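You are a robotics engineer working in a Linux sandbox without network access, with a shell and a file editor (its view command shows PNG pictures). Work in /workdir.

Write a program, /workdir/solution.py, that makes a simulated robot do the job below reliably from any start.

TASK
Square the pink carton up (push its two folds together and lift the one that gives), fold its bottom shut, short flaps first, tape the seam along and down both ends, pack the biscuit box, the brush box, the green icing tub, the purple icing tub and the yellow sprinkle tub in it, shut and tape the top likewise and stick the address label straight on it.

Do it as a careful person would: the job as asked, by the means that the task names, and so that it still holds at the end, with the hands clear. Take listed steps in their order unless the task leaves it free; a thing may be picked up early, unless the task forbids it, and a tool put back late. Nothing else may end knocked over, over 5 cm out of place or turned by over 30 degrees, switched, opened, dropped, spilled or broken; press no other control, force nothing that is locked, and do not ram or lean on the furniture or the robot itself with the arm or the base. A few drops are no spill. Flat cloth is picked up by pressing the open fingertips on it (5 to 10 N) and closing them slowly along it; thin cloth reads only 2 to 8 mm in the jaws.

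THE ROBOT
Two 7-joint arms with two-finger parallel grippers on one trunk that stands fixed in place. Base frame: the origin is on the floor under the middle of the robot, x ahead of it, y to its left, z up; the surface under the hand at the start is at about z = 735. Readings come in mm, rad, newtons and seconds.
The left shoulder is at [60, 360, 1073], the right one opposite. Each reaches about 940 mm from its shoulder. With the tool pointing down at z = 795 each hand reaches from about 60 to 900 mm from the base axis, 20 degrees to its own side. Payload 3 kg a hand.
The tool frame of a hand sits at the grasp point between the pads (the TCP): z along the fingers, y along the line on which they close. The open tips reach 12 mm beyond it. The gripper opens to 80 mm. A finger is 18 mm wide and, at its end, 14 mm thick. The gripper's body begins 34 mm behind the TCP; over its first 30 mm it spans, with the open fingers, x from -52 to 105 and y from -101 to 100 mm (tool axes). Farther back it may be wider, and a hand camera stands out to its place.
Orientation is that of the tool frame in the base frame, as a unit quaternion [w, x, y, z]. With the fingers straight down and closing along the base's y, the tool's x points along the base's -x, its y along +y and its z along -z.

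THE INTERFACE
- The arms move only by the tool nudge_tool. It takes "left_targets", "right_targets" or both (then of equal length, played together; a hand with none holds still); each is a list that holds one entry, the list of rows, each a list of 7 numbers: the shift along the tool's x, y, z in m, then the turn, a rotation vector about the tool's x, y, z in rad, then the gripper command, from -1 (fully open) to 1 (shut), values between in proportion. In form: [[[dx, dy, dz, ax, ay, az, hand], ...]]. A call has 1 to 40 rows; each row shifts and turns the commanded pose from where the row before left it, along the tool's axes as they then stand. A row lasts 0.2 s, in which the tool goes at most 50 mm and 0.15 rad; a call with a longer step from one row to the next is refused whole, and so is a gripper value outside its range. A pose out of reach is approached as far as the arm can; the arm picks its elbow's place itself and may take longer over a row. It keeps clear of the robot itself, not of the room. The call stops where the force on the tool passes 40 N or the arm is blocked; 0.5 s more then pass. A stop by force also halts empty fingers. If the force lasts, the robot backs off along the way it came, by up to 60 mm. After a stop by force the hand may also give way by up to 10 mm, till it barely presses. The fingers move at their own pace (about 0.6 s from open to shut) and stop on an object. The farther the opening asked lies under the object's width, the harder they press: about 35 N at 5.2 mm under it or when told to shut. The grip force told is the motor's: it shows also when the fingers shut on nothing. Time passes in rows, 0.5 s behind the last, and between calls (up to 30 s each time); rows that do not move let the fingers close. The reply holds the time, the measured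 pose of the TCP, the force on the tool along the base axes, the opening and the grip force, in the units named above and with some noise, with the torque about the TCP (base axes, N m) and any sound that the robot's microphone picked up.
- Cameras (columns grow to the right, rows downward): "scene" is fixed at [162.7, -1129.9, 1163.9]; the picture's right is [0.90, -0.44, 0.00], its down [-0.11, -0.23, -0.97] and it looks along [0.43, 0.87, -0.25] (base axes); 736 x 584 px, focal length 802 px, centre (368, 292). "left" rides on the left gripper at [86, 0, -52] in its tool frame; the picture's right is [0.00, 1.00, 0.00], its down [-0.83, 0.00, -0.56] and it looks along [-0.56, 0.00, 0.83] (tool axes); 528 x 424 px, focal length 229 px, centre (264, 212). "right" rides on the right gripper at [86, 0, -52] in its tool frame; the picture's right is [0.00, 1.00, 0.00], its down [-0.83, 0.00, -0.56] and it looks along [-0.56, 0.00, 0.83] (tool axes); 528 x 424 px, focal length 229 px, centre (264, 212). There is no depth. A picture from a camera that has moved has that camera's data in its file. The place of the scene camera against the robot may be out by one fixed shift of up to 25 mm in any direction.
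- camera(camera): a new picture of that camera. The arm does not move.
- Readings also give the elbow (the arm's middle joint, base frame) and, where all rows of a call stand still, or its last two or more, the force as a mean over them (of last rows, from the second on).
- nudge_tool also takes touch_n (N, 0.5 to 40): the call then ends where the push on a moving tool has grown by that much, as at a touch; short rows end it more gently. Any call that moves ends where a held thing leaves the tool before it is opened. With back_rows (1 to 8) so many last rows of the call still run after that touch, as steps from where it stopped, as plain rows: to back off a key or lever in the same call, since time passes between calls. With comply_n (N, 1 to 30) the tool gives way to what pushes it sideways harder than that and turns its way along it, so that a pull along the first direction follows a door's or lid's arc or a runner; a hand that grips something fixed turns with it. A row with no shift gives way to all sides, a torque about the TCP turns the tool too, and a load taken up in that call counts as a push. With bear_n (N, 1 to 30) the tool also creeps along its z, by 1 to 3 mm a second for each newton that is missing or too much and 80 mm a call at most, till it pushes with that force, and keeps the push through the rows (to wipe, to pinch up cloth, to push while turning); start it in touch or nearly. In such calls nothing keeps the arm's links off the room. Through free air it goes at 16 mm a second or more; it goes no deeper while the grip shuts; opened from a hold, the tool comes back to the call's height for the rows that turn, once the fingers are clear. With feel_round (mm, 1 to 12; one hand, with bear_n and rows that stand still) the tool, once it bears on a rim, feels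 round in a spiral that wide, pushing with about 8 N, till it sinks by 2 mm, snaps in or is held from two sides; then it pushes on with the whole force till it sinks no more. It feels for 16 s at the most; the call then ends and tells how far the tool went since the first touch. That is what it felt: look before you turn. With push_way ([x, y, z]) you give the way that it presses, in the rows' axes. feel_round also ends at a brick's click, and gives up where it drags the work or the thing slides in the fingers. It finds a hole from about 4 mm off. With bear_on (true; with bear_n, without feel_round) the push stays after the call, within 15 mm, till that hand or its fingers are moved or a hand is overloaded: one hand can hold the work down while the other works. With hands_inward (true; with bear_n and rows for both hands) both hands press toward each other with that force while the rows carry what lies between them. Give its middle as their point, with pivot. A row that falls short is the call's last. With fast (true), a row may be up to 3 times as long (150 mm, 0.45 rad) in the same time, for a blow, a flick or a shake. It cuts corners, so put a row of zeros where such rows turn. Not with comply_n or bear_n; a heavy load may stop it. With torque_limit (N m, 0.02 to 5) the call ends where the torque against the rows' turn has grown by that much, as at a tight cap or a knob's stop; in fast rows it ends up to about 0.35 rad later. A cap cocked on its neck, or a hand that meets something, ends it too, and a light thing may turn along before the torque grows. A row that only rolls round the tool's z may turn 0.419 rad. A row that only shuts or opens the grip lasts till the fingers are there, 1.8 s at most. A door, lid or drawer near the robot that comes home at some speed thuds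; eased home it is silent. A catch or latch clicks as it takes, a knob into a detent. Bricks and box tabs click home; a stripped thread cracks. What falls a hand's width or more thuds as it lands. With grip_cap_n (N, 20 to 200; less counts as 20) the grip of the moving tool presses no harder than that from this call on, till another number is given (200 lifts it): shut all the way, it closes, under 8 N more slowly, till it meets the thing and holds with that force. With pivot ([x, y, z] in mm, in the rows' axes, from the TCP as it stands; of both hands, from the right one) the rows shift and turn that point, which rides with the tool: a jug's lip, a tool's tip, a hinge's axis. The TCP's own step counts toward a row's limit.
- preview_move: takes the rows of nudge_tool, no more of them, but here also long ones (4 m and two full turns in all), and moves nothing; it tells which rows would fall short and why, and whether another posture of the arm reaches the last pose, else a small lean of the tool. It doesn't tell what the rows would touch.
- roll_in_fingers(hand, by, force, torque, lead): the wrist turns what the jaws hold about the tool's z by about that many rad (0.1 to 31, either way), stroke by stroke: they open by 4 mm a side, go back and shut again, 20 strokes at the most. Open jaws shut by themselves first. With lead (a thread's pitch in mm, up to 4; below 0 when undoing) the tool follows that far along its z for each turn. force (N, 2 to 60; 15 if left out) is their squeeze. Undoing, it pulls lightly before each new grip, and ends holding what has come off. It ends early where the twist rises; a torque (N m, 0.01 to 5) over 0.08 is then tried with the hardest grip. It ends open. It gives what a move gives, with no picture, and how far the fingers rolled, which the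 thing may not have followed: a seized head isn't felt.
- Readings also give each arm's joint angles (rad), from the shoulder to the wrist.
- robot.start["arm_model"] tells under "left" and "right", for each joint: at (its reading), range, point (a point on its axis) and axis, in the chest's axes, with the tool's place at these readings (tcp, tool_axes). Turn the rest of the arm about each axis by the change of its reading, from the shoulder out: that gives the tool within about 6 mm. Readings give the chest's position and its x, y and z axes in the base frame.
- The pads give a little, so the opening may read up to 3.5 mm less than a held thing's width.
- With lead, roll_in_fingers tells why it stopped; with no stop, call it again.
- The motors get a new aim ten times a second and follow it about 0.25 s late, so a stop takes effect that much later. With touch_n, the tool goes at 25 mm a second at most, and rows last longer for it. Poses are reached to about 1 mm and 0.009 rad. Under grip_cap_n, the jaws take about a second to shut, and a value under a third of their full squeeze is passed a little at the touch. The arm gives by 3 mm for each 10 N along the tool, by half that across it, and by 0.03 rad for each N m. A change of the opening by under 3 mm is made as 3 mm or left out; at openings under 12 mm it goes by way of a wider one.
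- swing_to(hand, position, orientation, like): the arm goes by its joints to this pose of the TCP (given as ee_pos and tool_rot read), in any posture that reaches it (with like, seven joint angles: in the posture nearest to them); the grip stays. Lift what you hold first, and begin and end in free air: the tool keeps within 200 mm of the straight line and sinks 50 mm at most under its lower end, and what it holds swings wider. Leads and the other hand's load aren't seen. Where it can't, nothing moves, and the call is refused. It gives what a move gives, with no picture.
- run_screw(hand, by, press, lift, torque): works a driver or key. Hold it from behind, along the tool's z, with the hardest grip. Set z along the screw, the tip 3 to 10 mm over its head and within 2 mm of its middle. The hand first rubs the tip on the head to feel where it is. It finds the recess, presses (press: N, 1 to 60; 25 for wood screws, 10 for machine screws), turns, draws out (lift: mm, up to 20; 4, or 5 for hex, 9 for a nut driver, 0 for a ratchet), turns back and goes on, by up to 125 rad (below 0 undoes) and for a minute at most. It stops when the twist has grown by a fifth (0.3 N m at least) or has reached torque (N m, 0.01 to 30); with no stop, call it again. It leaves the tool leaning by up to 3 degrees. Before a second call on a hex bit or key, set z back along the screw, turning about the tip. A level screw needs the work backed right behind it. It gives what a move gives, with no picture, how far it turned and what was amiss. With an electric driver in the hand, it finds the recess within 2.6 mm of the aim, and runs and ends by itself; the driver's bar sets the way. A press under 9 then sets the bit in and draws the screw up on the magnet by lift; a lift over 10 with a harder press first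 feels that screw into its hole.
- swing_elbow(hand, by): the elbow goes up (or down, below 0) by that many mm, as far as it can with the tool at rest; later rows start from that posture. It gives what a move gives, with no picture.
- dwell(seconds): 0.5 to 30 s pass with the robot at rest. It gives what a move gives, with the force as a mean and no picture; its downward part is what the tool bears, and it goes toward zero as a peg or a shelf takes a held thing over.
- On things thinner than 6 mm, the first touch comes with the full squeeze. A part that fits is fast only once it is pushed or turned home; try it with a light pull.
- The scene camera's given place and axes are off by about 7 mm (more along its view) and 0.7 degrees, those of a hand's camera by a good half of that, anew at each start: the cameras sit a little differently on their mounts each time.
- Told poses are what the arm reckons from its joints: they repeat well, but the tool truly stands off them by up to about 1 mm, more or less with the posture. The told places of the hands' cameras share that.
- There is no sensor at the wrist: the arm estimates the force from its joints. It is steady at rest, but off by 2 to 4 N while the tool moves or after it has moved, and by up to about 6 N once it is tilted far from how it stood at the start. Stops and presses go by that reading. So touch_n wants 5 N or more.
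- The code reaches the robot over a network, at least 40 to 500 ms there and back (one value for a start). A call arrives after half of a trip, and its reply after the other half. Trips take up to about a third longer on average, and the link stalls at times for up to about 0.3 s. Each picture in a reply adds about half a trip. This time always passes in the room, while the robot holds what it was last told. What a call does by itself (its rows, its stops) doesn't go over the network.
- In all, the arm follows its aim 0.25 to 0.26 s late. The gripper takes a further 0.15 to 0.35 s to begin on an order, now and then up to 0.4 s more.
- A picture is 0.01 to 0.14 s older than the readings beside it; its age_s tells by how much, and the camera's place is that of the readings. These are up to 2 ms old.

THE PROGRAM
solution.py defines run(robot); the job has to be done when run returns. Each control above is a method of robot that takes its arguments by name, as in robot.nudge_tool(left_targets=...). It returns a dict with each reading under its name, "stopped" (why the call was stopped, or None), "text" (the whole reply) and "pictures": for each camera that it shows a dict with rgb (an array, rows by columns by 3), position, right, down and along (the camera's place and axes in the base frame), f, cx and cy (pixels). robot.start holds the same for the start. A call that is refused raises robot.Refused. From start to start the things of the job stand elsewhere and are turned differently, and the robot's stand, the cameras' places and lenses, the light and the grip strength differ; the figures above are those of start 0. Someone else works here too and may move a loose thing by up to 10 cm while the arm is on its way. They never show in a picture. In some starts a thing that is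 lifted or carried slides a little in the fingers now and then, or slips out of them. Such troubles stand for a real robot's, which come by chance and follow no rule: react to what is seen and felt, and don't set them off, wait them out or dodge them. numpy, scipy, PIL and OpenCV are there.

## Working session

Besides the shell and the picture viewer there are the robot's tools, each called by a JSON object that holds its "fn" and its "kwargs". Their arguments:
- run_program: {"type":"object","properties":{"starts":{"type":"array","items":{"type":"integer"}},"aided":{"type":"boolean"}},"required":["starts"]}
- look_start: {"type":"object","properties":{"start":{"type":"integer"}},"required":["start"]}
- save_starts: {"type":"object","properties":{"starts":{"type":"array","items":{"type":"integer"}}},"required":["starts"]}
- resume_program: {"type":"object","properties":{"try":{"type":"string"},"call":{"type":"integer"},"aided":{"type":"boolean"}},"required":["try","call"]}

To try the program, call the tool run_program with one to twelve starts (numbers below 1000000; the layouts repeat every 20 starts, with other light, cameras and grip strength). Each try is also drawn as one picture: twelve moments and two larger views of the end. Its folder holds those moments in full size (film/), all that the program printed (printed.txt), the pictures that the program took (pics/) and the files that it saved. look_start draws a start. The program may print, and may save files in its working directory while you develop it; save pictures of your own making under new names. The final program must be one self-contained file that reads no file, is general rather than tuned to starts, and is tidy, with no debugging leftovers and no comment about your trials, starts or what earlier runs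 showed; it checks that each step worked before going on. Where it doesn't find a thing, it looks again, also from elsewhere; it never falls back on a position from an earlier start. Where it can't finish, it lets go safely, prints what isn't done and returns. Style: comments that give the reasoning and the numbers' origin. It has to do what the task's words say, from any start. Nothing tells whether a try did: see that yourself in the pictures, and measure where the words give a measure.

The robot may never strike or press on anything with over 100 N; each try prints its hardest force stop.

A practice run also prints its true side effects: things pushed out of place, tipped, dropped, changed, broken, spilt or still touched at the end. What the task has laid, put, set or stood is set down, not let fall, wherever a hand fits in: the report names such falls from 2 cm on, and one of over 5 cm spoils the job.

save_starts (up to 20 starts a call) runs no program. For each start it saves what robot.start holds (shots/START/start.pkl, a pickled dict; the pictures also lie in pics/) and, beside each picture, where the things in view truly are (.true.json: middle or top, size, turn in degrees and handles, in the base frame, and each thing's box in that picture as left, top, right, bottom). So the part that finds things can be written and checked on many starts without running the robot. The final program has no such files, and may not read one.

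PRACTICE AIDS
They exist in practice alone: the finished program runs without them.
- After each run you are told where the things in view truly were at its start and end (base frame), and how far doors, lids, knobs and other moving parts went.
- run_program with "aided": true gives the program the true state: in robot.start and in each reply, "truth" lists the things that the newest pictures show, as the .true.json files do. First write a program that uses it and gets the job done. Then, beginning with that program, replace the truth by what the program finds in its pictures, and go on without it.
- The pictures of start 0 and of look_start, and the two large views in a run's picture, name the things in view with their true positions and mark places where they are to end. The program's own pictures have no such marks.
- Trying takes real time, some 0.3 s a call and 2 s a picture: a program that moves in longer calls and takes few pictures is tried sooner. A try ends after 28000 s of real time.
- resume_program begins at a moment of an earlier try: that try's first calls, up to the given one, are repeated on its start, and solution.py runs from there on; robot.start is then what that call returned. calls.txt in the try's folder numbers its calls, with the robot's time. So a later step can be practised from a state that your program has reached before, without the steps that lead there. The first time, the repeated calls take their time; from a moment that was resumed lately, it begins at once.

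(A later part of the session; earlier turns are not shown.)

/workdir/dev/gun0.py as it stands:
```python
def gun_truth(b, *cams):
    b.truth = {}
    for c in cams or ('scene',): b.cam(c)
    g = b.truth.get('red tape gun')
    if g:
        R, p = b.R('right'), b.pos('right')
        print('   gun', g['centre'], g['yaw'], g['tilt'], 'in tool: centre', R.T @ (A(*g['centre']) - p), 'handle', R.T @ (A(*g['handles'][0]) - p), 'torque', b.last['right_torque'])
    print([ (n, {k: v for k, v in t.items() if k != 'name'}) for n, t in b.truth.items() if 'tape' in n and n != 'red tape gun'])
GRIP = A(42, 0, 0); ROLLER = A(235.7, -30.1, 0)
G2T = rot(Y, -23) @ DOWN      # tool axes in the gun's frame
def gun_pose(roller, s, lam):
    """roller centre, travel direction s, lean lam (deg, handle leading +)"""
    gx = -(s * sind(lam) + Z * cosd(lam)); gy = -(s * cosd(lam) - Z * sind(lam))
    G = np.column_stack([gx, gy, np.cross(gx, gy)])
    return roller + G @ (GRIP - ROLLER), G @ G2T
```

```bash
cd /workdir; ls; ls dev; ls runs; cat dev/b.sh; cat dev/lib0.py
```

```text
dev
pics
runs
shots
solution.py
start0
v
b.sh
e1.py
e10.py
e11.py
e12.py
e2.py
e3.py
e4.py
e5.py
e6.py
e7.py
e8.py
e9.py
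flap0.py
gun0.py
kin.py
kin2.py
last.sh
lib0.py
maps.py
model0.py
mont.py
off.py
plan0.py
rect.py
stand0.py
truths.py
002_start0
003_start0
004_start18
005_start4
006_start4
007_start4
008_start4
009_start4
010_start4
011_start4
012_start4
013_start4
014_start4
015_start2
016_start4
017_start4
018_start4
019_start4
020_start4
021_start4
#!/bin/bash
cd /workdir; cat dev/lib0.py dev/kin2.py dev/gun0.py dev/model0.py dev/plan0.py dev/stand0.py dev/flap0.py dev/$1.py > solution.py
import numpy as np, cv2, time, json
from scipy.spatial.transform import Rotation as Rot

def A(*v): return np.array(v, float)
def unit(v):
    v = np.asarray(v, float); return v / np.linalg.norm(v)
def rot(axis, deg): return Rot.from_rotvec(unit(axis) * np.radians(deg)).as_matrix()
X, Y, Z = np.eye(3)
DOWN = np.diag([-1., 1., -1.])
def frame(z, x):
    z = unit(z); x = unit(np.asarray(x, float) - z * np.dot(x, z))
    return np.column_stack([x, np.cross(z, x), z])
def quat(R):
    x, y, z, w = Rot.from_matrix(R).as_quat(); return [float(w), float(x), float(y), float(z)]
def unquat(q): return Rot.from_quat([q[1], q[2], q[3], q[0]]).as_matrix()
def sind(a): return np.sin(np.radians(a))
def cosd(a): return np.cos(np.radians(a))
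np.set_printoptions(precision=1, suppress=True, linewidth=200)
HANDS = ('left', 'right')
_LOG = open('log.txt', 'w')
def print(*a):
    _LOG.write(' '.join(str(x) for x in a) + '\n'); _LOG.flush()
def interp(p0, R0, p1, R1, n):
    rv = Rot.from_matrix(R0.T @ R1).as_rotvec()
    return [(p0 + (p1 - p0) * k / n, R0 @ Rot.from_rotvec(rv * k / n).as_matrix()) for k in range(1, n + 1)]

class Bot:
    def __init__(s, robot):
        s.r = robot; s.last = {}; s.truth = {}
        s.take(robot.start)
        s.grip = {h: 1.0 if s.last[h + '_grip_force'] > 5 else float(np.clip(1 - s.last[h + '_grip_width'] / 40, -1, 1)) for h in HANDS}
        s.cmd = {h: (s.pos(h), s.R(h)) for h in HANDS}
    def take(s, rep):
        s.last = {**s.last, **rep}
        with open('joints.jsonl', 'a') as f: f.write(json.dumps({k: np.asarray(v).tolist() for k, v in rep.items() if k == 't' or k.endswith(('angles', 'ee_pos', 'tool_rot', 'elbow'))}) + '\n')
        for t in rep.get('truth', []) or []:
            s.truth[t['name']] = t
        for l in rep['text'].split('\n'):
            if not any(l.startswith(k) for k in ('t:', 'left_', 'right_', 'chest', 'left joints', 'right joints', 'taken', 'hardest press', 'stops so far')): print('   >>', l[:300])
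        return rep
    def pos(s, h): return np.array(s.last[h + '_ee_pos'], float)
    def R(s, h): return unquat(s.last[h + '_tool_rot'])
    def force(s, h): return np.array(s.last[h + '_contact_force'], float)
    def cam(s, name): return s.take(s.r.camera(camera=name))['pictures'][name]
    def sync(s, h): s.cmd[h] = (s.pos(h), s.R(h))
    def path(s, paths, step=40, turn=0.13, still=0, **kw):
        """paths: hand -> list of (p,R[,width]); equal lengths"""
        out = {h: [] for h in paths}; cur = dict(s.cmd); grip = dict(s.grip)
        for k in range(len(next(iter(paths.values())))):
            n = 1; to = {}
            for h, w in paths.items():
                p = cur[h][0] if w[k][0] is None else np.asarray(w[k][0], float)
                R = cur[h][1] if w[k][1] is None else w[k][1]
                to[h] = (p, R)
                n = max(n, int(np.ceil(np.linalg.norm(p - cur[h][0]) / step - 1e-6)), int(np.ceil(Rot.from_matrix(cur[h][1].T @ R).magnitude() / turn - 1e-6)))
            for h, w in paths.items():
                if len(w[k]) > 2: grip[h] = 1 - w[k][2] / 40
                out[h] += [(*q, grip[h]) for q in interp(*cur[h], *to[h], n)]; cur[h] = to[h]
        for h in paths: out[h] += [out[h][-1]] * still
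        for i in range(0, len(out[h]), 40):
            args = {}
            for h in paths:
                p, R = s.cmd[h]; rows = []
                for q, Q, g in out[h][i:i + 40]:
                    rows.append([float(x) for x in (*(R.T @ (q - p) / 1000), *Rot.from_matrix(R.T @ Q).as_rotvec(), g)]); p, R = q, Q
                args[h + '_targets'] = [rows]; s.cmd[h] = (p, R); s.grip[h] = g
            rep = s.take(s.r.nudge_tool(**args, **kw))
            if rep['stopped'] or 'short' in rep['text'] or 'bear_n' in kw or 'comply_n' in kw:
                for h in paths: s.sync(h)
            if rep['stopped']: break
        return rep
    def move(s, h, p=None, R=None, width=None, **kw):
        return s.path({h: [(p, R) if width is None else (p, R, width)]}, **kw)
    def by(s, h, d, **kw): return s.move(h, s.cmd[h][0] + d, **kw)
    def jaws(s, h, width, **kw): return s.move(h, width=width, **kw)
    def swing(s, h, p, R, like=None):
        kw = {} if like is None else {'like': [float(x) for x in like]}
        rep = s.take(s.r.swing_to(hand=h, position=[float(x) for x in p], orientation=quat(R), **kw))
        s.sync(h); return rep
    def dwell(s, t): return s.take(s.r.dwell(seconds=t))

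def st(b, tag=''):
    f = lambda h: f"{h[0].upper()}{b.pos(h)} F{b.force(h)} w{b.last[h+'_grip_width']} g{b.last[h+'_grip_force']:.0f}"
    print(f"{tag} t={b.last['t']} {f('left')} | {f('right')}")
SEEN = {}
def angles(b, *cams):
    b.truth = {}
    for c in cams or ('scene',): b.cam(c)
    SEEN.update(b.truth)
    print('   ', ' '.join(f"{''.join(w[0] for w in n.split()[2:])}={t['now']:.1f}" for n, t in sorted(b.truth.items()) if 'now' in t and n.startswith('pink')),
          [(t['centre'], t['yaw'], t['tilt']) for n, t in b.truth.items() if n == 'pink carton'])
def joints(b, h): print(h, np.round(b.last[h + '_joint angles'], 2).tolist(), b.last[h + '_elbow'])
CAM_P = A(86, 0, -52)
CAM_AX = np.column_stack([A(0, 1, 0), unit([-0.8265, 0, -0.563]), unit([-0.563, 0, 0.8265])])
def cam_pose(eye, target, right):
    al = unit(np.asarray(target, float) - eye); r = unit(np.asarray(right, float) - al * np.dot(right, al))
    R = np.column_stack([r, np.cross(al, r), al]) @ CAM_AX.T
    return np.asarray(eye, float) - R @ CAM_P, R
```

```bash
cd /workdir; cat dev/kin2.py dev/plan0.py dev/gun0.py dev/stand0.py dev/flap0.py
```

```text
class Arm:
    """Kinematics of one arm from robot.start['arm_model'], for many postures at once."""
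    # Balls (x, y, z, radius; tool frame) that wrap the gripper's body, its camera and the wrist.
    HAND = np.array([[0, y, -66, 33] for y in (-72, -36, 0, 36, 72)] + [[0, y, -110, 28] for y in (-62, 62)] +
                    [[86, 0, -52, 20], [55, 0, -78, 12], [-36, 0, -66, 18],
                     [0, 0, -115, 44], [0, 0, -160, 46], [0, 0, -207, 52], [0, 0, -240, 46]], float)
    RADII = np.r_[65, 70, 60, 58, 36, 50, 55, HAND[:, 3]]
    def __init__(s, model, chest, side):
        s.side = side
        s.q0 = np.array(model['at']); s.lim = np.array(model['range'])
        s.pt = np.array(model['point']) + chest; s.ax = np.array([unit(a) for a in model['axis']])
        s.tcp = np.array(model['tcp']) + chest; s.R0 = np.array(model['tool_axes']).T
        s.K = np.array([np.cross(np.eye(3), a) for a in s.ax]); s.K2 = s.K @ s.K
    def fk(s, q):
        d = (q - s.q0)[:, :, None, None]
        Rs = np.eye(3) + np.sin(d) * s.K + (1 - np.cos(d)) * s.K2
        n = len(q); R = np.tile(np.eye(3), (n, 1, 1)); t = np.zeros((n, 3))
        pts = np.empty((n, 7, 3)); axs = np.empty((n, 7, 3))
        for i in range(7):
            pts[:, i] = R @ s.pt[i] + t; axs[:, i] = R @ s.ax[i]
            R = R @ Rs[:, i]; t = pts[:, i] - R @ s.pt[i]
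        return R @ s.tcp + t, R @ s.R0, pts, axs
    def balls(s, q):
        P, Q, pts, axs = s.fk(q.reshape(-1, 7))
        elbow, wrist, beam = pts[:, 3], pts[:, 4], -s.side * 80 * axs[:, 5]
        start = wrist - 384 * np.sign(np.sum(axs[:, 4] * (wrist - elbow), 1, keepdims=True)) * axs[:, 4]
        at = lambda k: start + k * (wrist - start)
        links = np.stack([(pts[:, 1] + 2 * pts[:, 2]) / 3, elbow, at(0.2), at(0.45), at(0.72) + beam, wrist + beam, wrist], 1)
        hand = P[:, None] + s.HAND[:, :3] @ Q.transpose(0, 2, 1)
        return np.concatenate([links, hand], 1).reshape(*q.shape[:-1], -1, 3)
    def ik(s, p, R, q, iters=3):
        for k in range(iters + 1):
            P, Q, pts, axs = s.fk(q)
            e = np.hstack([(p - P) / 300, Rot.from_matrix(R @ Q.transpose(0, 2, 1)).as_rotvec()])
            err = np.abs(e).max(1)
            if k == iters or err.max() < 2e-3: break
            Jt = np.concatenate([np.cross(axs, P[:, None] - pts) / 300, axs], 2)
            dq = (Jt @ np.linalg.solve(Jt.transpose(0, 2, 1) @ Jt + 1e-3 * np.eye(6), e[..., None]))[..., 0]
            q = np.clip(q + dq * np.minimum(1, 0.4 / (np.abs(dq).max(1, keepdims=True) + 1e-9)), s.lim[:, 0], s.lim[:, 1])
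        return q, err
    def postures(s, p, R, now, n=90):
        rng = np.random.default_rng(0)
        q = rng.uniform([-1.0, -0.6, -1.0, 1.2, -2.3, -0.3, -3.4], [1.4, 1.0, 1.0, 2.8, 2.3, 2.8, 1.9], (n, 7))
        q[0] = now; q[1:20] = now + rng.normal(0, 0.3, (19, 7))
        q, err = s.ik(p, R, np.clip(q, *s.lim.T), 40)
        keep = []
        for x in q[err < 3e-3]:
            if all(np.abs(x - y).max() > 0.12 for y in keep): keep.append(x)
        return np.array(keep).reshape(-1, 7)
    def margin(s, q): return np.minimum(q - s.lim[:, 0], s.lim[:, 1] - q).min(-1)
    def follow(s, q, poses):
        """Postures along a path, as the robot's least-motion solver takes them."""
        Q, E = [], []
        for p, R in poses:
            q, err = s.ik(p, R, q); Q.append(q); E.append(err)
        return np.array(Q), np.array(E)
def dense(ways, step=40, turn=0.15):
    """ways: hand -> poses, equal lengths; the same with poses in between"""
    out = {h: [w[0][:2]] for h, w in ways.items()}
    for k in range(1, len(next(iter(ways.values())))):
        n = max(int(np.ceil(max(np.linalg.norm(w[k][0] - w[k - 1][0]) / step, Rot.from_matrix(w[k - 1][1].T @ w[k][1]).magnitude() / turn, 1))) for w in ways.values())
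        for h, w in ways.items(): out[h] += interp(*w[k - 1][:2], *w[k][:2], n)
    return out
def gap(a, b):
    """least gap between two arms' balls (..., n, 3); the hands themselves are placed on purpose and left out"""
    d = np.linalg.norm(a[..., :, None, :] - b[..., None, :, :], axis=-1) - Arm.RADII[:, None] - Arm.RADII
    d[..., 7:17, 7:17] = 1e3
    return d.min((-1, -2))
def room(arm, balls):
    """least gap of the arm's balls to the wall, the table, and the robot's trunk"""
    r = Arm.RADII
    g = np.minimum(535 - balls[..., 1] - r, np.hypot(balls[..., 0] + 20, balls[..., 1]) - 150 - r)
    g[..., :7] = np.minimum(g[..., :7], balls[..., :7, 2] - r[:7] - 830)
    return g.min(-1)
def plan(arms, now, ways):
    """postures at the start of the ways that suit their whole length: list of (score, {hand: q})"""
    P = dense(ways); cand = {}
    for h in HANDS:
        k = arms[h]
        if h not in ways:
            cand[h] = (now[h][None], np.ones(1), np.zeros(1), k.balls(now[h][None])[None]); continue
        q = k.postures(*P[h][0], now[h])
        if not len(q): return []
        Q, E = k.follow(q, P[h]); B = k.balls(Q)
        sc = np.minimum(k.margin(Q).min(0) - 10 * np.maximum(E.max(0) - 0.01, 0), room(k, B).min(0) / 100)
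        sc = np.minimum(sc, (B[:, :, 1, 2].min(0) - 1050) / 300)
        # a smooth path, a short swing and an upright elbow are liked
        cost = 0.02 * np.linalg.norm(q - now[h], axis=1) + 0.1 * np.abs(np.diff(Q, axis=0, append=Q[-1:])).max((0, 2)) + 0.03 * np.abs(Q[:, :, [0, 2]]).mean((0, 2))
        top = np.argsort(cost - np.minimum(sc, 0.35))[:12]
        cand[h] = (q[top], sc[top], cost[top], B[::3, top])
    (ql, sl, cl, Bl), (qr, sr, cr, Br) = cand['left'], cand['right']
    sc = np.minimum(np.minimum(sl[:, None], sr), gap(Bl[:, :, None], Br[:, None]).min(0) / 100)
    tot = np.minimum(sc, 0.3) + 0.3 * (np.minimum(sl, 0.35)[:, None] + np.minimum(sr, 0.35)) - cl[:, None] - cr
    order = np.dstack(np.unravel_index(np.argsort(-tot, axis=None), tot.shape))[0]
    return [(sc[i, j], {'left': ql[i], 'right': qr[j]}) for i, j in order]
def ready(b, ways, width=None):
    """swing to the ways' first poses in the postures that suit the whole ways"""
    if not hasattr(b, 'arm'):
        b.arm = {k: Arm(b.r.start['arm_model'][k] if 'arm_model' in b.r.start else MODEL[k], A(0, 0, 1073), sd) for k, sd in zip(HANDS, (1, -1))}
    now = {h: np.array(b.last[h + '_joint angles']) for h in HANDS}
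    opts = plan(b.arm, now, ways)
    if width is not None: b.path({h: [(None, None, width)] for h in ways})
    for h in ways:
        for sc, q in opts[:20]:
            try:
                b.swing(h, *ways[h][0][:2], like=q[h]); print('ready', h, '%.2f' % sc, np.round(q[h], 2).tolist()); break
            except b.r.Refused as e: print('refused', h, e)
        else: raise RuntimeError('no swing')
        opts = [o for o in opts if o[1][h] is q[h] or np.allclose(o[1][h], q[h])]
def box_truth(b, cams=('scene',), up=False):
    b.truth = {}
    for c in cams: b.cam(c)
    T = b.truth; c = T['pink carton']; a = A(cosd(c['yaw']), sind(c['yaw']), 0)
    th = [T[n]['now'] for n in T if n.endswith(('left wall', 'right wall'))] + [180 - T[n]['now'] for n in T if n.endswith('back wall')]
    n = np.cross(Z, a) * (-1 if up else 1)
    C = A(*c['centre']) + n * (1.5 + 75 * sind(th[0])) + a * 75 * cosd(th[0]) + Z * 50.5
    print('box', C, c['yaw'], c['tilt'], ' '.join(f"{''.join(w[0] for w in n.split()[2:])}={t['now']:.1f}" for n, t in sorted(T.items()) if 'now' in t and n.startswith('pink')))
    if a[1] > 0: a = -a
    return C, a, np.cross(Z, a)
HOME = {'left': (A(480, 280, 1120), DOWN), 'right': (A(480, -280, 1120), DOWN)}
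def gun_truth(b, *cams):
    b.truth = {}
    for c in cams or ('scene',): b.cam(c)
    g = b.truth.get('red tape gun')
    if g:
        R, p = b.R('right'), b.pos('right')
        print('   gun', g['centre'], g['yaw'], g['tilt'], 'in tool: centre', R.T @ (A(*g['centre']) - p), 'handle', R.T @ (A(*g['handles'][0]) - p), 'torque', b.last['right_torque'])
    print([ (n, {k: v for k, v in t.items() if k != 'name'}) for n, t in b.truth.items() if 'tape' in n and n != 'red tape gun'])
GRIP = A(42, 0, 0); ROLLER = A(235.7, -30.1, 0)
G2T = rot(Y, -23) @ DOWN      # tool axes in the gun's frame
def gun_pose(roller, s, lam):
    """roller centre, travel direction s, lean lam (deg, handle leading +)"""
    gx = -(s * sind(lam) + Z * cosd(lam)); gy = -(s * cosd(lam) - Z * sind(lam))
    G = np.column_stack([gx, gy, np.cross(gx, gy)])
    return roller + G @ (GRIP - ROLLER), G @ G2T
def standup_ways(o, u, C2, yaw2, peak=131, V=-32, ll=45, lr=45):
    """o: front wall centre on the table; C2: where the carton is to stand; yaw2: its u there. Returns lists of (left, right) poses."""
    v = np.cross(Z, u)
    e = lambda a: u * cosd(a) + Z * sind(a)
    def L(p, lean):
        R = frame(e(lean - 90), -e(lean)); return p - R @ A(-9, 0, 12.4), R
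    def Rr(p, lean):
        R = frame(e(-90 - lean), -e(180 - lean)); return p - R @ A(-9, 0, 12.4), R
    P = lambda uu, z: o * A(1, 1, 0) + u * uu + v * V + Z * z
    def state(th, beta, mid, ll, lr, ov, T=np.eye(3)):
        d = 210 * e(beta - th / 2) + 150 * e(beta + th / 2); n = unit(d)
        l, r = L(-d / 2 + n * ov, ll), Rr(d / 2 - n * ov, lr)
        return (mid + T @ l[0], T @ l[1]), (mid + T @ r[0], T @ r[1])
    ontable = lambda th, ll, lr, ov: state(th, th / 2, P(-105, 737.5) + (210 * e(0) + 150 * e(th)) / 2, ll, lr, ov)
    arc = lambda th, ov: Rr(P(105 + 150 * cosd(th) - ov, 739.5 + 150 * sind(th)), 5)
    W = {}
    W['over'] = [(L(P(-115, 900), 4), Rr(P(264, 900), 5))]
    W['near'] = [(L(P(-115, 760), 4), Rr(P(264, 760), 5))]
    W['down'] = [(L(P(-115, 737), 4), Rr(P(264, 745), 5))]
    pushed = L(P(-94, 737), 4)
    W['push'] = [(pushed, Rr(P(244, 745), 5))]
    W['crack'] = [(pushed, arc(th, 11)) for th in (4, 6, 8)]
    W['open'] = [ontable(12, 4, 5, 10), ontable(16, 4, 5, 9), ontable(20, 4, 5, 8)]
    W['lift'] = [state(20, 6, P(73, 800), 4, 5, 8), state(20, 0, P(73, 850), 20, 20, 8), state(20, 0, P(73, 925), 45, 45, 8)]
    mid0 = P(73, 925); mid1 = A(C2[0], C2[1], 925)
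    dyaw = yaw2 - (np.degrees(np.arctan2(u[1], u[0])) - 45)
    T = lambda k: rot(Z, dyaw * k) @ rot(u, -90)
    W['turn'] = [state(20, 0, mid0 + (mid1 - mid0) * k, 45, 45, 8, rot(u, -90 * k)) for k in np.linspace(0, 1, 11)]
    W['square'] = [state(th, 0, mid1.copy(), 45, 45, ov, T(k)) for th, ov, k in ((30, 6, 0), (40, 4.5, .1), (50, 3.5, .3), (60, 3, .5), (75, 2.5, .75), (90, 2, 1))]
    mid1[2] = 735 + 126 - V + 3
    W['bend'] = [state(th, 0, mid1.copy(), ll, lr, 2, T(1)) for th in (90, 100, 110, 120, peak - 2)]
    mid1[2] -= 3
    W['free'] = [state(th, 0, mid1.copy(), ll, lr, 2, T(1)) for th in (peak - 2, 115, 100, 85, 70)]
    l, r = W['free'][-1]
    W['away'] = [tuple((p - R[:, 2] * 15 + Z * z, R) for p, R in (l, r)) for z in (0, 150)]
    return W
def flap_pose(hinge, d, phi, r, lean):
    """closed fingertip on the outer face of a flap folded inward by phi; d points outward; r = radius of inner edge"""
    R = frame(-Z * cosd(lean) - d * sind(lean), d)
    along = Z * cosd(phi) - d * sind(phi); nrm = d * cosd(phi) + Z * sind(phi)
    if phi < -lean:
        return hinge + along * 76 + nrm * 2.5 - R @ A(-9, 0, 12.4 - (76 - r)), R
    if phi < 90 - lean:
        return hinge + along * r + nrm * 2 - R @ A(-9, 0, 12.4), R
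    return hinge + along * (r - 18) + nrm * 2 - R @ A(9, 0, 12.4), R
def both(b, w, **kw): return b.path({'left': [s[0] for s in w], 'right': [s[1] for s in w]}, **kw)
def home(b):
    for h in HANDS: ready(b, {h: [HOME[h]]})
def outer(h, w, d, up=110, out=50):
    p, R = w[0]
    return [(p + Z * up + d * out + Y * (60 if h == 'left' else -60), R), (p + Z * up, R)] + w
def splay_long(b, C, a, n):
    def tip(d, ang, r, lean, dz=0):
        R = frame(-Z * cosd(lean) - d * sind(lean), d)
        return C + d * 75 + r * (Z * cosd(ang) + d * sind(ang)) + Z * dz - R @ A(9, 0, 12.4), R
    if n[1] < -0.05: n = -n
    ways = {h: outer(h, [tip(d, k, 60, 12) for k in (-8, *range(10, 91, 10))], d, 60) for h, d in (('left', n), ('right', -n))}
    ready(b, ways, 0)
    b.path({h: ways[h][1:3] for h in HANDS}, step=15)
    b.path({h: ways[h][3:] for h in HANDS}, step=8); st(b)
    b.path({h: ways[h][:5:-1] + [(ways[h][6][0] + Z * 130, None)] for h in HANDS}, step=15)
```

```bash
cd /workdir; cat dev/e11.py dev/e12.py dev/e9.py dev/e4.py; tail -5 runs/021_start4/calls.txt; cat runs/021_start4/log.txt | tail -60
```

```text
def run(robot):
    b = Bot(robot)
    c = b.truth['pink carton']; o = A(*c['centre']); u = A(cosd(c['yaw']), sind(c['yaw']), 0)
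    W = standup_ways(o, u, A(455, -10, 0), -105, peak=133, V=-35)
    w = sum(W.values(), [])
    for j, h in enumerate(HANDS): ready(b, h, [x[j] for x in w], 0)
    both(b, W['near']); both(b, W['down'], step=10); st(b)
    both(b, W['push'], step=5, still=3); st(b)
    both(b, W['crack'], step=3, still=2); st(b); angles(b)
    both(b, W['open'], step=4, still=2); st(b); angles(b)
    both(b, W['lift'], step=6, turn=0.05, still=2); st(b); angles(b)
    both(b, W['turn'], step=10, turn=0.06, still=2); st(b); angles(b)
    both(b, W['square'], step=6, turn=0.06, still=2); st(b); angles(b)
    both(b, W['bend'], step=6, still=2); st(b); angles(b)
    both(b, W['free'], step=4); both(b, W['away'], step=20); angles(b)
    home(b)
    C, a, n = box_truth(b)
    if C[2] < 900: return
    splay_long(b, C, a, n); home(b)
    C, a, n = box_truth(b)
    ways = {}
    for h, d in (('left', -a), ('right', a)):
        H = C + d * 105 - Z * 3
        w = [flap_pose(H, d, phi, r, 15) for phi, r in ((0, 68), (15, 68), (30, 67), (45, 66), (60, 65), (75, 63), (90, 60), (105, 58), (120, 56), (135, 54))]
        ways[h] = [(w[0][0] + d * 12 + Z * 90, w[0][1]), (w[0][0] + d * 12, w[0][1])] + w
        ready(b, h, ways[h])
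    b.path({h: ways[h][1:2] for h in HANDS}, step=15); st(b)
    for i in range(2, 12):
        b.path({h: ways[h][i:i + 1] for h in HANDS}, step=6, still=2); st(b); box_truth(b)
    b.path({h: [(ways[h][-1][0] + Z * 150, None)] for h in HANDS}, step=10); st(b); box_truth(b)
    home(b)
def run(robot):
    b = Bot(robot)
    C, a, n = box_truth(b)
    splay_long(b, C, a, n); home(b)
    C, a, n = box_truth(b)
    ways = {}
    for h, d in (('left', -a), ('right', a)):
        H = C + d * 105 - Z * 3
        w = [flap_pose(H, d, phi, r, 15) for phi, r in ((0, 68), (15, 68), (30, 67), (45, 66), (60, 65), (75, 63), (90, 60), (105, 58), (120, 56), (135, 54))]
        ways[h] = outer(h, [(w[0][0] + d * 12, w[0][1])] + w, d, 60, 0)
    ready(b, ways)
    b.path({h: ways[h][1:3] for h in HANDS}, step=15); st(b)
    for i in range(3, 13):
        b.path({h: ways[h][i:i + 1] for h in HANDS}, step=6, still=2); st(b); box_truth(b)
    b.path({h: [(ways[h][-1][0] + Z * 150, None)] for h in HANDS}, step=10); st(b); box_truth(b)
    home(b)
def flap_pose(hinge, d, phi, r, lean):
    """closed fingertip on the outer face of a flap folded inward by phi; d points outward; r = radius of inner edge"""
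    R = frame(-Z * cosd(lean) - d * sind(lean), d)
    along = Z * cosd(phi) - d * sind(phi); nrm = d * cosd(phi) + Z * sind(phi)
    if phi < lean:
        return hinge + along * 76 + nrm * 2 - R @ A(-9, 0, 12.4 - (76 - r)), R
    if phi < 90 - lean:
        return hinge + along * r + nrm * 1.5 - R @ A(-9, 0, 12.4), R
    return hinge + along * (r - 18) + nrm * 1.5 - R @ A(9, 0, 12.4), R
def run(robot):
    b = Bot(robot)
    b.path({h: [(b.pos(h) + Z * 80, None)] for h in HANDS})
    for h in HANDS: ready(b, h, [HOME[h]])
    C, a, n = box_truth(b)
    print(C, a, n)
    ways = {}
    for h, d in (('left', -a), ('right', a)):
        H = C + d * 105 - Z * 3
        w = [flap_pose(H, d, phi, r, 12) for phi, r in ((0, 58), (15, 58), (30, 56), (45, 54), (60, 52), (75, 50), (90, 50), (105, 50), (120, 52), (135, 54))]
        ways[h] = [(w[0][0] + d * 12 + Z * 90, w[0][1]), (w[0][0] + d * 12, w[0][1])] + w
        ready(b, h, ways[h])
    b.path({h: ways[h][1:2] for h in HANDS}, step=15); st(b)
    for i in (6, 9, 12):
        b.path({h: ways[h][i - (4 if i == 6 else 3):i] for h in HANDS}, step=6, still=2); st(b); box_truth(b)
    b.path({h: [(ways[h][-1][0] + Z * 150, None)] for h in HANDS}, step=10); st(b); box_truth(b)
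    for h in HANDS: ready(b, h, [HOME[h]])
    C, a, n = box_truth(b)
    for h, d in (('left', n), ('right', -n)):
        H = C + d * 75
        w = [flap_pose(H, d, phi, r, 22) for phi, r in ((-50, 60), (-35, 60), (-20, 60), (0, 60), (21, 60), (35, 55), (50, 48), (65, 42), (78, 40), (89, 40))]
        ways[h] = [(w[0][0] + d * 12 + Z * 110, w[0][1]), (w[0][0] + d * 12, w[0][1])] + w
        ready(b, h, ways[h])
    b.path({h: ways[h][1:2] for h in HANDS}, step=15); st(b)
    for i in (6, 9, 12):
        b.path({h: ways[h][i - (4 if i == 6 else 3):i] for h in HANDS}, step=6, still=2); st(b); box_truth(b)
    b.path({h: [(ways[h][-1][0] + Z * 50 + d * 30, None), (ways[h][-1][0] + Z * 150 + d * 60, None)] for h, d in (('left', n), ('right', -n))}, step=10); st(b); box_truth(b)
    for h in HANDS: ready(b, h, [HOME[h]])
def gun_truth(b, *cams):
    b.truth = {}
    for c in cams or ('scene',): b.cam(c)
    g = b.truth.get('red tape gun')
    if g:
        R, p = b.R('right'), b.pos('right')
        print('   gun', g['centre'], g['yaw'], g['tilt'], 'in tool: centre', R.T @ (A(*g['centre']) - p), 'handle', R.T @ (A(*g['handles'][0]) - p), 'torque', b.last['right_torque'])
    print([ (n, {k: v for k, v in t.items() if k != 'name'}) for n, t in b.truth.items() if 'tape' in n and n != 'red tape gun'])
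GRIP = A(42, 0, 0); ROLLER = A(235.7, -30.1, 0)
G2T = rot(Y, -19) @ DOWN      # tool axes in the gun's frame
def gun_pose(roller, s, lam):
    """roller centre, travel direction s, lean lam (deg, handle leading +)"""
    gx = -(s * sind(lam) + Z * cosd(lam)); gy = -(s * cosd(lam) - Z * sind(lam))
    G = np.column_stack([gx, gy, np.cross(gx, gy)])
    return roller + G @ (GRIP - ROLLER), G @ G2T
def run(robot):
    b = Bot(robot)
    g = b.truth['red tape gun']; G = rot(Z, g['yaw'])
    p = A(*g['handles'][0]) + G @ GRIP; R = G @ G2T
    print(R)
    b.path({'right': [(p + Z * 120, R, 50), (p + Z * 30, R)]})
    b.move('right', p, step=5); st(b)
    b.jaws('right', 0, still=4); st(b, 'gripped'); gun_truth(b)
    b.by('right', Z * 20, step=4, still=3); st(b, 'lifted')
    b.by('right', Z * 150, step=20, still=3); st(b, 'lifted');  gun_truth(b)
    b.move('left', A(560, 300, 1000))
    s = A(-sind(10), cosd(10), 0)
    b.path({'right': [(A(560, -300, 1050), None), gun_pose(A(520, -170, 830), s, 15)]}, step=25, turn=0.08); st(b, 'upright'); joints(b, 'right'); gun_truth(b)
    b.move('right', *gun_pose(A(520, -170, 770), s, 15), step=10, still=3); st(b)
    b.by('right', -Z * 30, step=1.5, touch_n=6); st(b, 'touch'); gun_truth(b)
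    for k in range(4):
        b.by('right', s * 25, step=4); st(b, 'drag'); gun_truth(b)
    b.by('right', Z * 30, step=4); st(b, 'lift'); gun_truth(b)
    angles(b)
57 109.9 s camera
58 113.6 s nudge_tool
59 113.8 s camera
60 116.9 s swing_to
61 119.6 s swing_to
box [454.1 -10.2 911.5] -105.0 90 bbf=0.0 bw=89.5 fbf=0.0 lbf=0.0 lw=90.5 rbf=-0.0 rtf=-0.0 rw=90.5
ready left 0.21 [0.96, -0.51, -0.15, 2.69, -0.26, 0.79, 0.73]
ready right 0.21 [-0.78, 0.99, 1.62, 1.84, -0.8, 1.52, -1.85]
 t=73.1 L[329.6  22.7 927.8] F[-3.7  0.5  5.3] w0.0 g18 | R[579.4 -43.6 927.8] F[ 1.7 -0.1  5.4] w0.0 g19
ready left 0.68 [0.27, -0.4, -0.07, 2.36, -0.03, 1.18, 0.22]
ready right 0.68 [0.06, -0.4, 0.11, 2.36, 0.05, 1.18, 0.15]
box [453.7 -10.6 911.5] -105.0 90 bbf=-45.1 bw=90.6 fbf=-45.1 lbf=0.0 lw=89.4 rbf=-0.0 rtf=-0.0 rw=89.4
ready left 0.31 [0.3, -0.22, 0.02, 2.4, 0.32, 0.97, -1.69]
ready right 0.31 [-0.01, -0.55, 0.36, 2.68, 0.52, 0.9, -1.31]
 t=91.8 L[486.7 115.2 986. ] F[-0.9  0.6 -0.3] w0.0 g18 | R[ 419.5 -137.9  986.4] F[ 1.7 -1.3  0.4] w0.0 g19
 t=93.2 L[484.2 104.  986.2] F[-1.   1.5 -0.8] w0.0 g18 | R[ 423.1 -125.8  986.8] F[ 1.8 -2.1  0.3] w0.0 g19
box [452.7 -10.4 911.5] -104.0 90 bbf=-45.1 bw=91.5 fbf=-45.1 lbf=1.2 ltf=0.0 lw=88.5 rbf=1.5 rtf=-0.0 rw=88.5
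 t=95.1 L[480.2  87.6 985. ] F[1.2 3.  0.2] w0.0 g18 | R[ 427.5 -109.   985.2] F[ 1.8 -5.6  2.5] w0.0 g19
box [452.7 -10.4 911.5] -104.0 90 bbf=-45.1 bw=91.5 fbf=-45.1 lbf=15.3 ltf=0.0 lw=88.5 rbf=15.9 rtf=-0.0 rw=88.5
 t=97.0 L[475.3  72.1 977.2] F[1.3 3.8 0.9] w0.0 g18 | R[431.8 -93.6 978.3] F[-0.4 -4.3  3.5] w0.0 g18
box [452.7 -10.5 911.5] -104.0 90 bbf=-45.1 bw=91.6 fbf=-45.1 lbf=30.0 ltf=0.0 lw=88.4 rbf=30.8 rtf=-0.0 rw=88.4
 t=98.9 L[471.9  58.4 966.7] F[-0.4  2.9  1.4] w0.0 g18 | R[435.6 -80.3 967.9] F[ 0.5 -3.8  4.1] w0.0 g19
box [452.7 -11.4 911.5] -104.0 90 bbf=-45.1 bw=91.5 fbf=-45.1 lbf=45.2 ltf=0.0 lw=88.5 rbf=45.1 rtf=-0.0 rw=88.5
 t=100.8 L[469.6  48.7 954.1] F[-1.2  0.6  3.1] w0.0 g18 | R[438.5 -70.2 954.2] F[ 0.7 -1.7  2.7] w0.0 g19
box [452.4 -12.6 911.5] -105.0 90 bbf=-45.1 bw=91.4 fbf=-45.1 lbf=58.9 ltf=0.0 lw=88.6 rbf=59.5 rtf=-0.0 rw=88.6
 t=102.7 L[468.3  43.  938.1] F[-1.  -0.9  2.8] w0.0 g18 | R[439.6 -64.8 938. ] F[2.5 0.9 5.6] w0.0 g19
box [452.4 -12.6 911.5] -105.0 90 bbf=-45.1 bw=91.4 fbf=-45.0 lbf=73.8 ltf=0.0 lw=88.6 rbf=74.1 rtf=-0.0 rw=88.6
 t=104.6 L[468.1  43.5 926. ] F[-1.8 -2.2  3.8] w0.0 g18 | R[439.2 -65.1 926.8] F[3.  1.9 3.9] w0.0 g19
box [452.4 -12.6 911.5] -105.0 90 bbf=-45.1 bw=91.4 fbf=-45.0 lbf=87.8 ltf=0.0 lw=88.6 rbf=86.7 rtf=-0.0 rw=88.6
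 t=106.3 L[468.8  46.  915.5] F[-1.4 -3.5  3.4] w0.0 g18 | R[438.9 -67.6 916.6] F[3.3 1.4 4.5] w0.0 g19
box [452.7 -11.4 911.5] -104.0 90 bbf=-45.1 bw=91.5 fbf=-45.0 lbf=102.1 ltf=0.0 lw=88.5 rbf=100.3 rtf=-0.0 rw=88.5
 t=108.0 L[470.   50.8 907.1] F[-2.  -4.9  2.8] w0.0 g18 | R[437.1 -72.7 906.6] F[2.  3.4 4. ] w0.0 g19
box [452.7 -11.4 911.5] -104.0 90 bbf=-45.1 bw=91.5 fbf=-45.0 lbf=115.3 ltf=0.0 lw=88.5 rbf=115.0 rw=88.5
 t=109.7 L[471.9  57.6 900.7] F[-3.2 -5.1  4.4] w0.0 g18 | R[435.2 -80.1 900.7] F[3.2 1.8 4. ] w0.0 g18
box [452.7 -11.5 911.5] -104.0 90 bbf=-46.0 bw=91.6 lbf=129.0 ltf=0.0 lw=88.4 rbf=127.9 rtf=-0.0 rw=88.4
 t=113.6 L[ 472.5   59.4 1048.8] F[ 0.2 -1.5 -0.9] w0.0 g18 | R[ 434.7  -81.  1049.4] F[ 1.9 -1.7  1.6] w0.0 g19
box [452.6 -11.  911.5] -104.0 90 bbf=-45.1 bw=92.0 fbf=-45.0 lbf=68.6 ltf=0.0 lw=88.0 rbf=67.9 rtf=-0.0 rw=88.0
ready left 0.68 [0.0, -0.41, 0.16, 2.36, 0.07, 1.18, 0.13]
ready right 0.68 [0.06, -0.4, 0.11, 2.36, 0.05, 1.18, 0.15]
```

```bash
cd /workdir; ls runs/021_start4/ runs/021_start4/pics | head -50; ls start0 start0/pics; cat shots/4/pics/000_scene.true.json | head -c 5000
```

```text
runs/021_start4/:
calls.txt
film
film.png
joints.jsonl
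log.txt
pics
printed.txt
solution.py

runs/021_start4/pics:
034_scene.json
034_scene.png
046_scene.json
046_scene.png
052_scene.json
052_scene.png
054_scene.json
054_scene.png
056_scene.json
056_scene.png
058_scene.json
058_scene.png
060_scene.json
060_scene.png
062_scene.json
062_scene.png
064_scene.json
064_scene.png
066_scene.json
066_scene.png
068_scene.json
068_scene.png
070_scene.json
070_scene.png
072_scene.json
072_scene.png
start0:
pics

start0/pics:
000_left.json
000_left.png
000_right.json
000_right.png
000_scene.json
000_scene.png
{"time_s": 0.0, "things": [{"name": "pink carton", "centre": [505.0, 48.0, 737.0], "size": [210.0, 101.0, 4.0], "yaw": -88.0, "tilt": 0, "foot_top_z": [735.0, 738.0]}, {"name": "biscuit box", "centre": [765.0, 119.0, 752.0], "size": [105.0, 52.0, 34.0], "yaw": -30.0, "tilt": 0, "foot_top_z": [735.0, 769.0], "box": [408, 311, 466, 336]}, {"name": "pink carton inside", "top": [460.0, 46.0, 813.0], "size": [198.0, 138.0], "yaw": -88.0}, {"name": "brush box", "centre": [735.0, -85.0, 745.0], "size": [140.0, 34.0, 20.0], "yaw": -105.0, "tilt": 0, "foot_top_z": [735.0, 755.0], "box": [465, 341, 520, 382]}, {"name": "green icing tub", "centre": [747.0, -213.0, 753.0], "size": [48.0, 48.0, 36.0], "yaw": -69.0, "tilt": 0, "foot_top_z": [735.0, 771.0], "box": [537, 361, 574, 397]}, {"name": "purple icing tub", "centre": [537.0, 416.0, 753.0], "size": [48.0, 48.0, 36.0], "yaw": -84.0, "tilt": 0, "foot_top_z": [735.0, 771.0], "box": [260, 294, 283, 315]}, {"name": "yellow sprinkle tub", "centre": [409.0, 281.0, 753.0], "size": [48.0, 48.0, 36.0], "yaw": -60.0, "tilt": 0, "foot_top_z": [735.0, 771.0], "box": [212, 314, 239, 339]}, {"name": "address label", "centre": [744.0, 262.0, 810.0], "size": [76.0, 114.0, 0.0], "yaw": -62.0, "tilt": 0, "foot_top_z":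 [809.0, 811.0], "box": [360, 275, 421, 288]}, {"name": "pink carton back top flap", "centre": [600.0, -98.0, 746.0], "handles": [[630.0, -97.0, 746.0]], "moves": "turns", "axis": [-0.04, 1.0, 0.0], "pivot": [562.0, -100.0, 746.0], "now": 0.0, "shut_open": [90.0, 0.0], "box": [363, 352, 482, 405]}, {"name": "pink carton right top flap", "centre": [597.0, -128.0, 739.0], "handles": [[627.0, -127.0, 739.0]], "moves": "turns", "axis": [0.04, -1.0, 0.03], "pivot": [559.0, -130.0, 739.0], "now": -0.0, "shut_open": [90.0, 0.0], "box": [436, 400, 463, 409]}, {"name": "pink carton back wall", "centre": [511.0, -102.0, 746.0], "moves": "turns", "axis": [-1.0, -0.04, 0.0], "pivot": [516.0, -207.0, 744.0], "now": 178.0, "shut_open": [90.0, 0.0], "box": [300, 359, 441, 423]}, {"name": "pink carton right wall", "centre": [513.0, -132.0, 739.0], "moves": "turns", "axis": [-1.0, -0.04, 0.0], "pivot": [509.0, -57.0, 738.0], "now": 2.0, "shut_open": [90.0, 0.0], "box": [370, 408, 438, 425]}, {"name": "pink carton back bottom flap", "centre": [423.0, -106.0, 746.0], "handles": [[394.0, -141.0, 746.0]], "moves": "turns", "axis": [0.04, -1.0, 0.0], "pivot": [461.0, -104.0, 746.0], "now": 0.0, "shut_open": [90.0, 0.0], "box": [252, 370, 367, 436]}, {"name": "pink carton right bottom flap", "centre": [428.0, -136.0, 739.0], "handles": [[397.0, -113.0, 739.0]], "moves": "turns", "axis": [-0.04, 1.0, -0.03], "pivot": [466.0, -134.0, 739.0], "now": -0.0, "shut_open": [90.0, 0.0], "box": [269, 398, 370, 439]}, {"name": "pink carton front top flap", "centre": [594.0, 52.0, 737.0], "handles": [[623.0, 53.0, 737.0]], "moves": "turns", "axis": [0.04, -1.0, 0.0], "pivot": [555.0, 50.0, 737.0], "now": 0.0, "shut_open": [90.0, 0.0]}, {"name": "red tape gun", "centre": [541.0, -348.0, 764.0], "size": [307.0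, 125.0, 58.0], "yaw": 9.0, "tilt": 0, "foot_top_z": [735.0, 793.0], "handles": [[452.0, -381.0, 764.0]], "box": [380, 389, 634, 516]}]}
```

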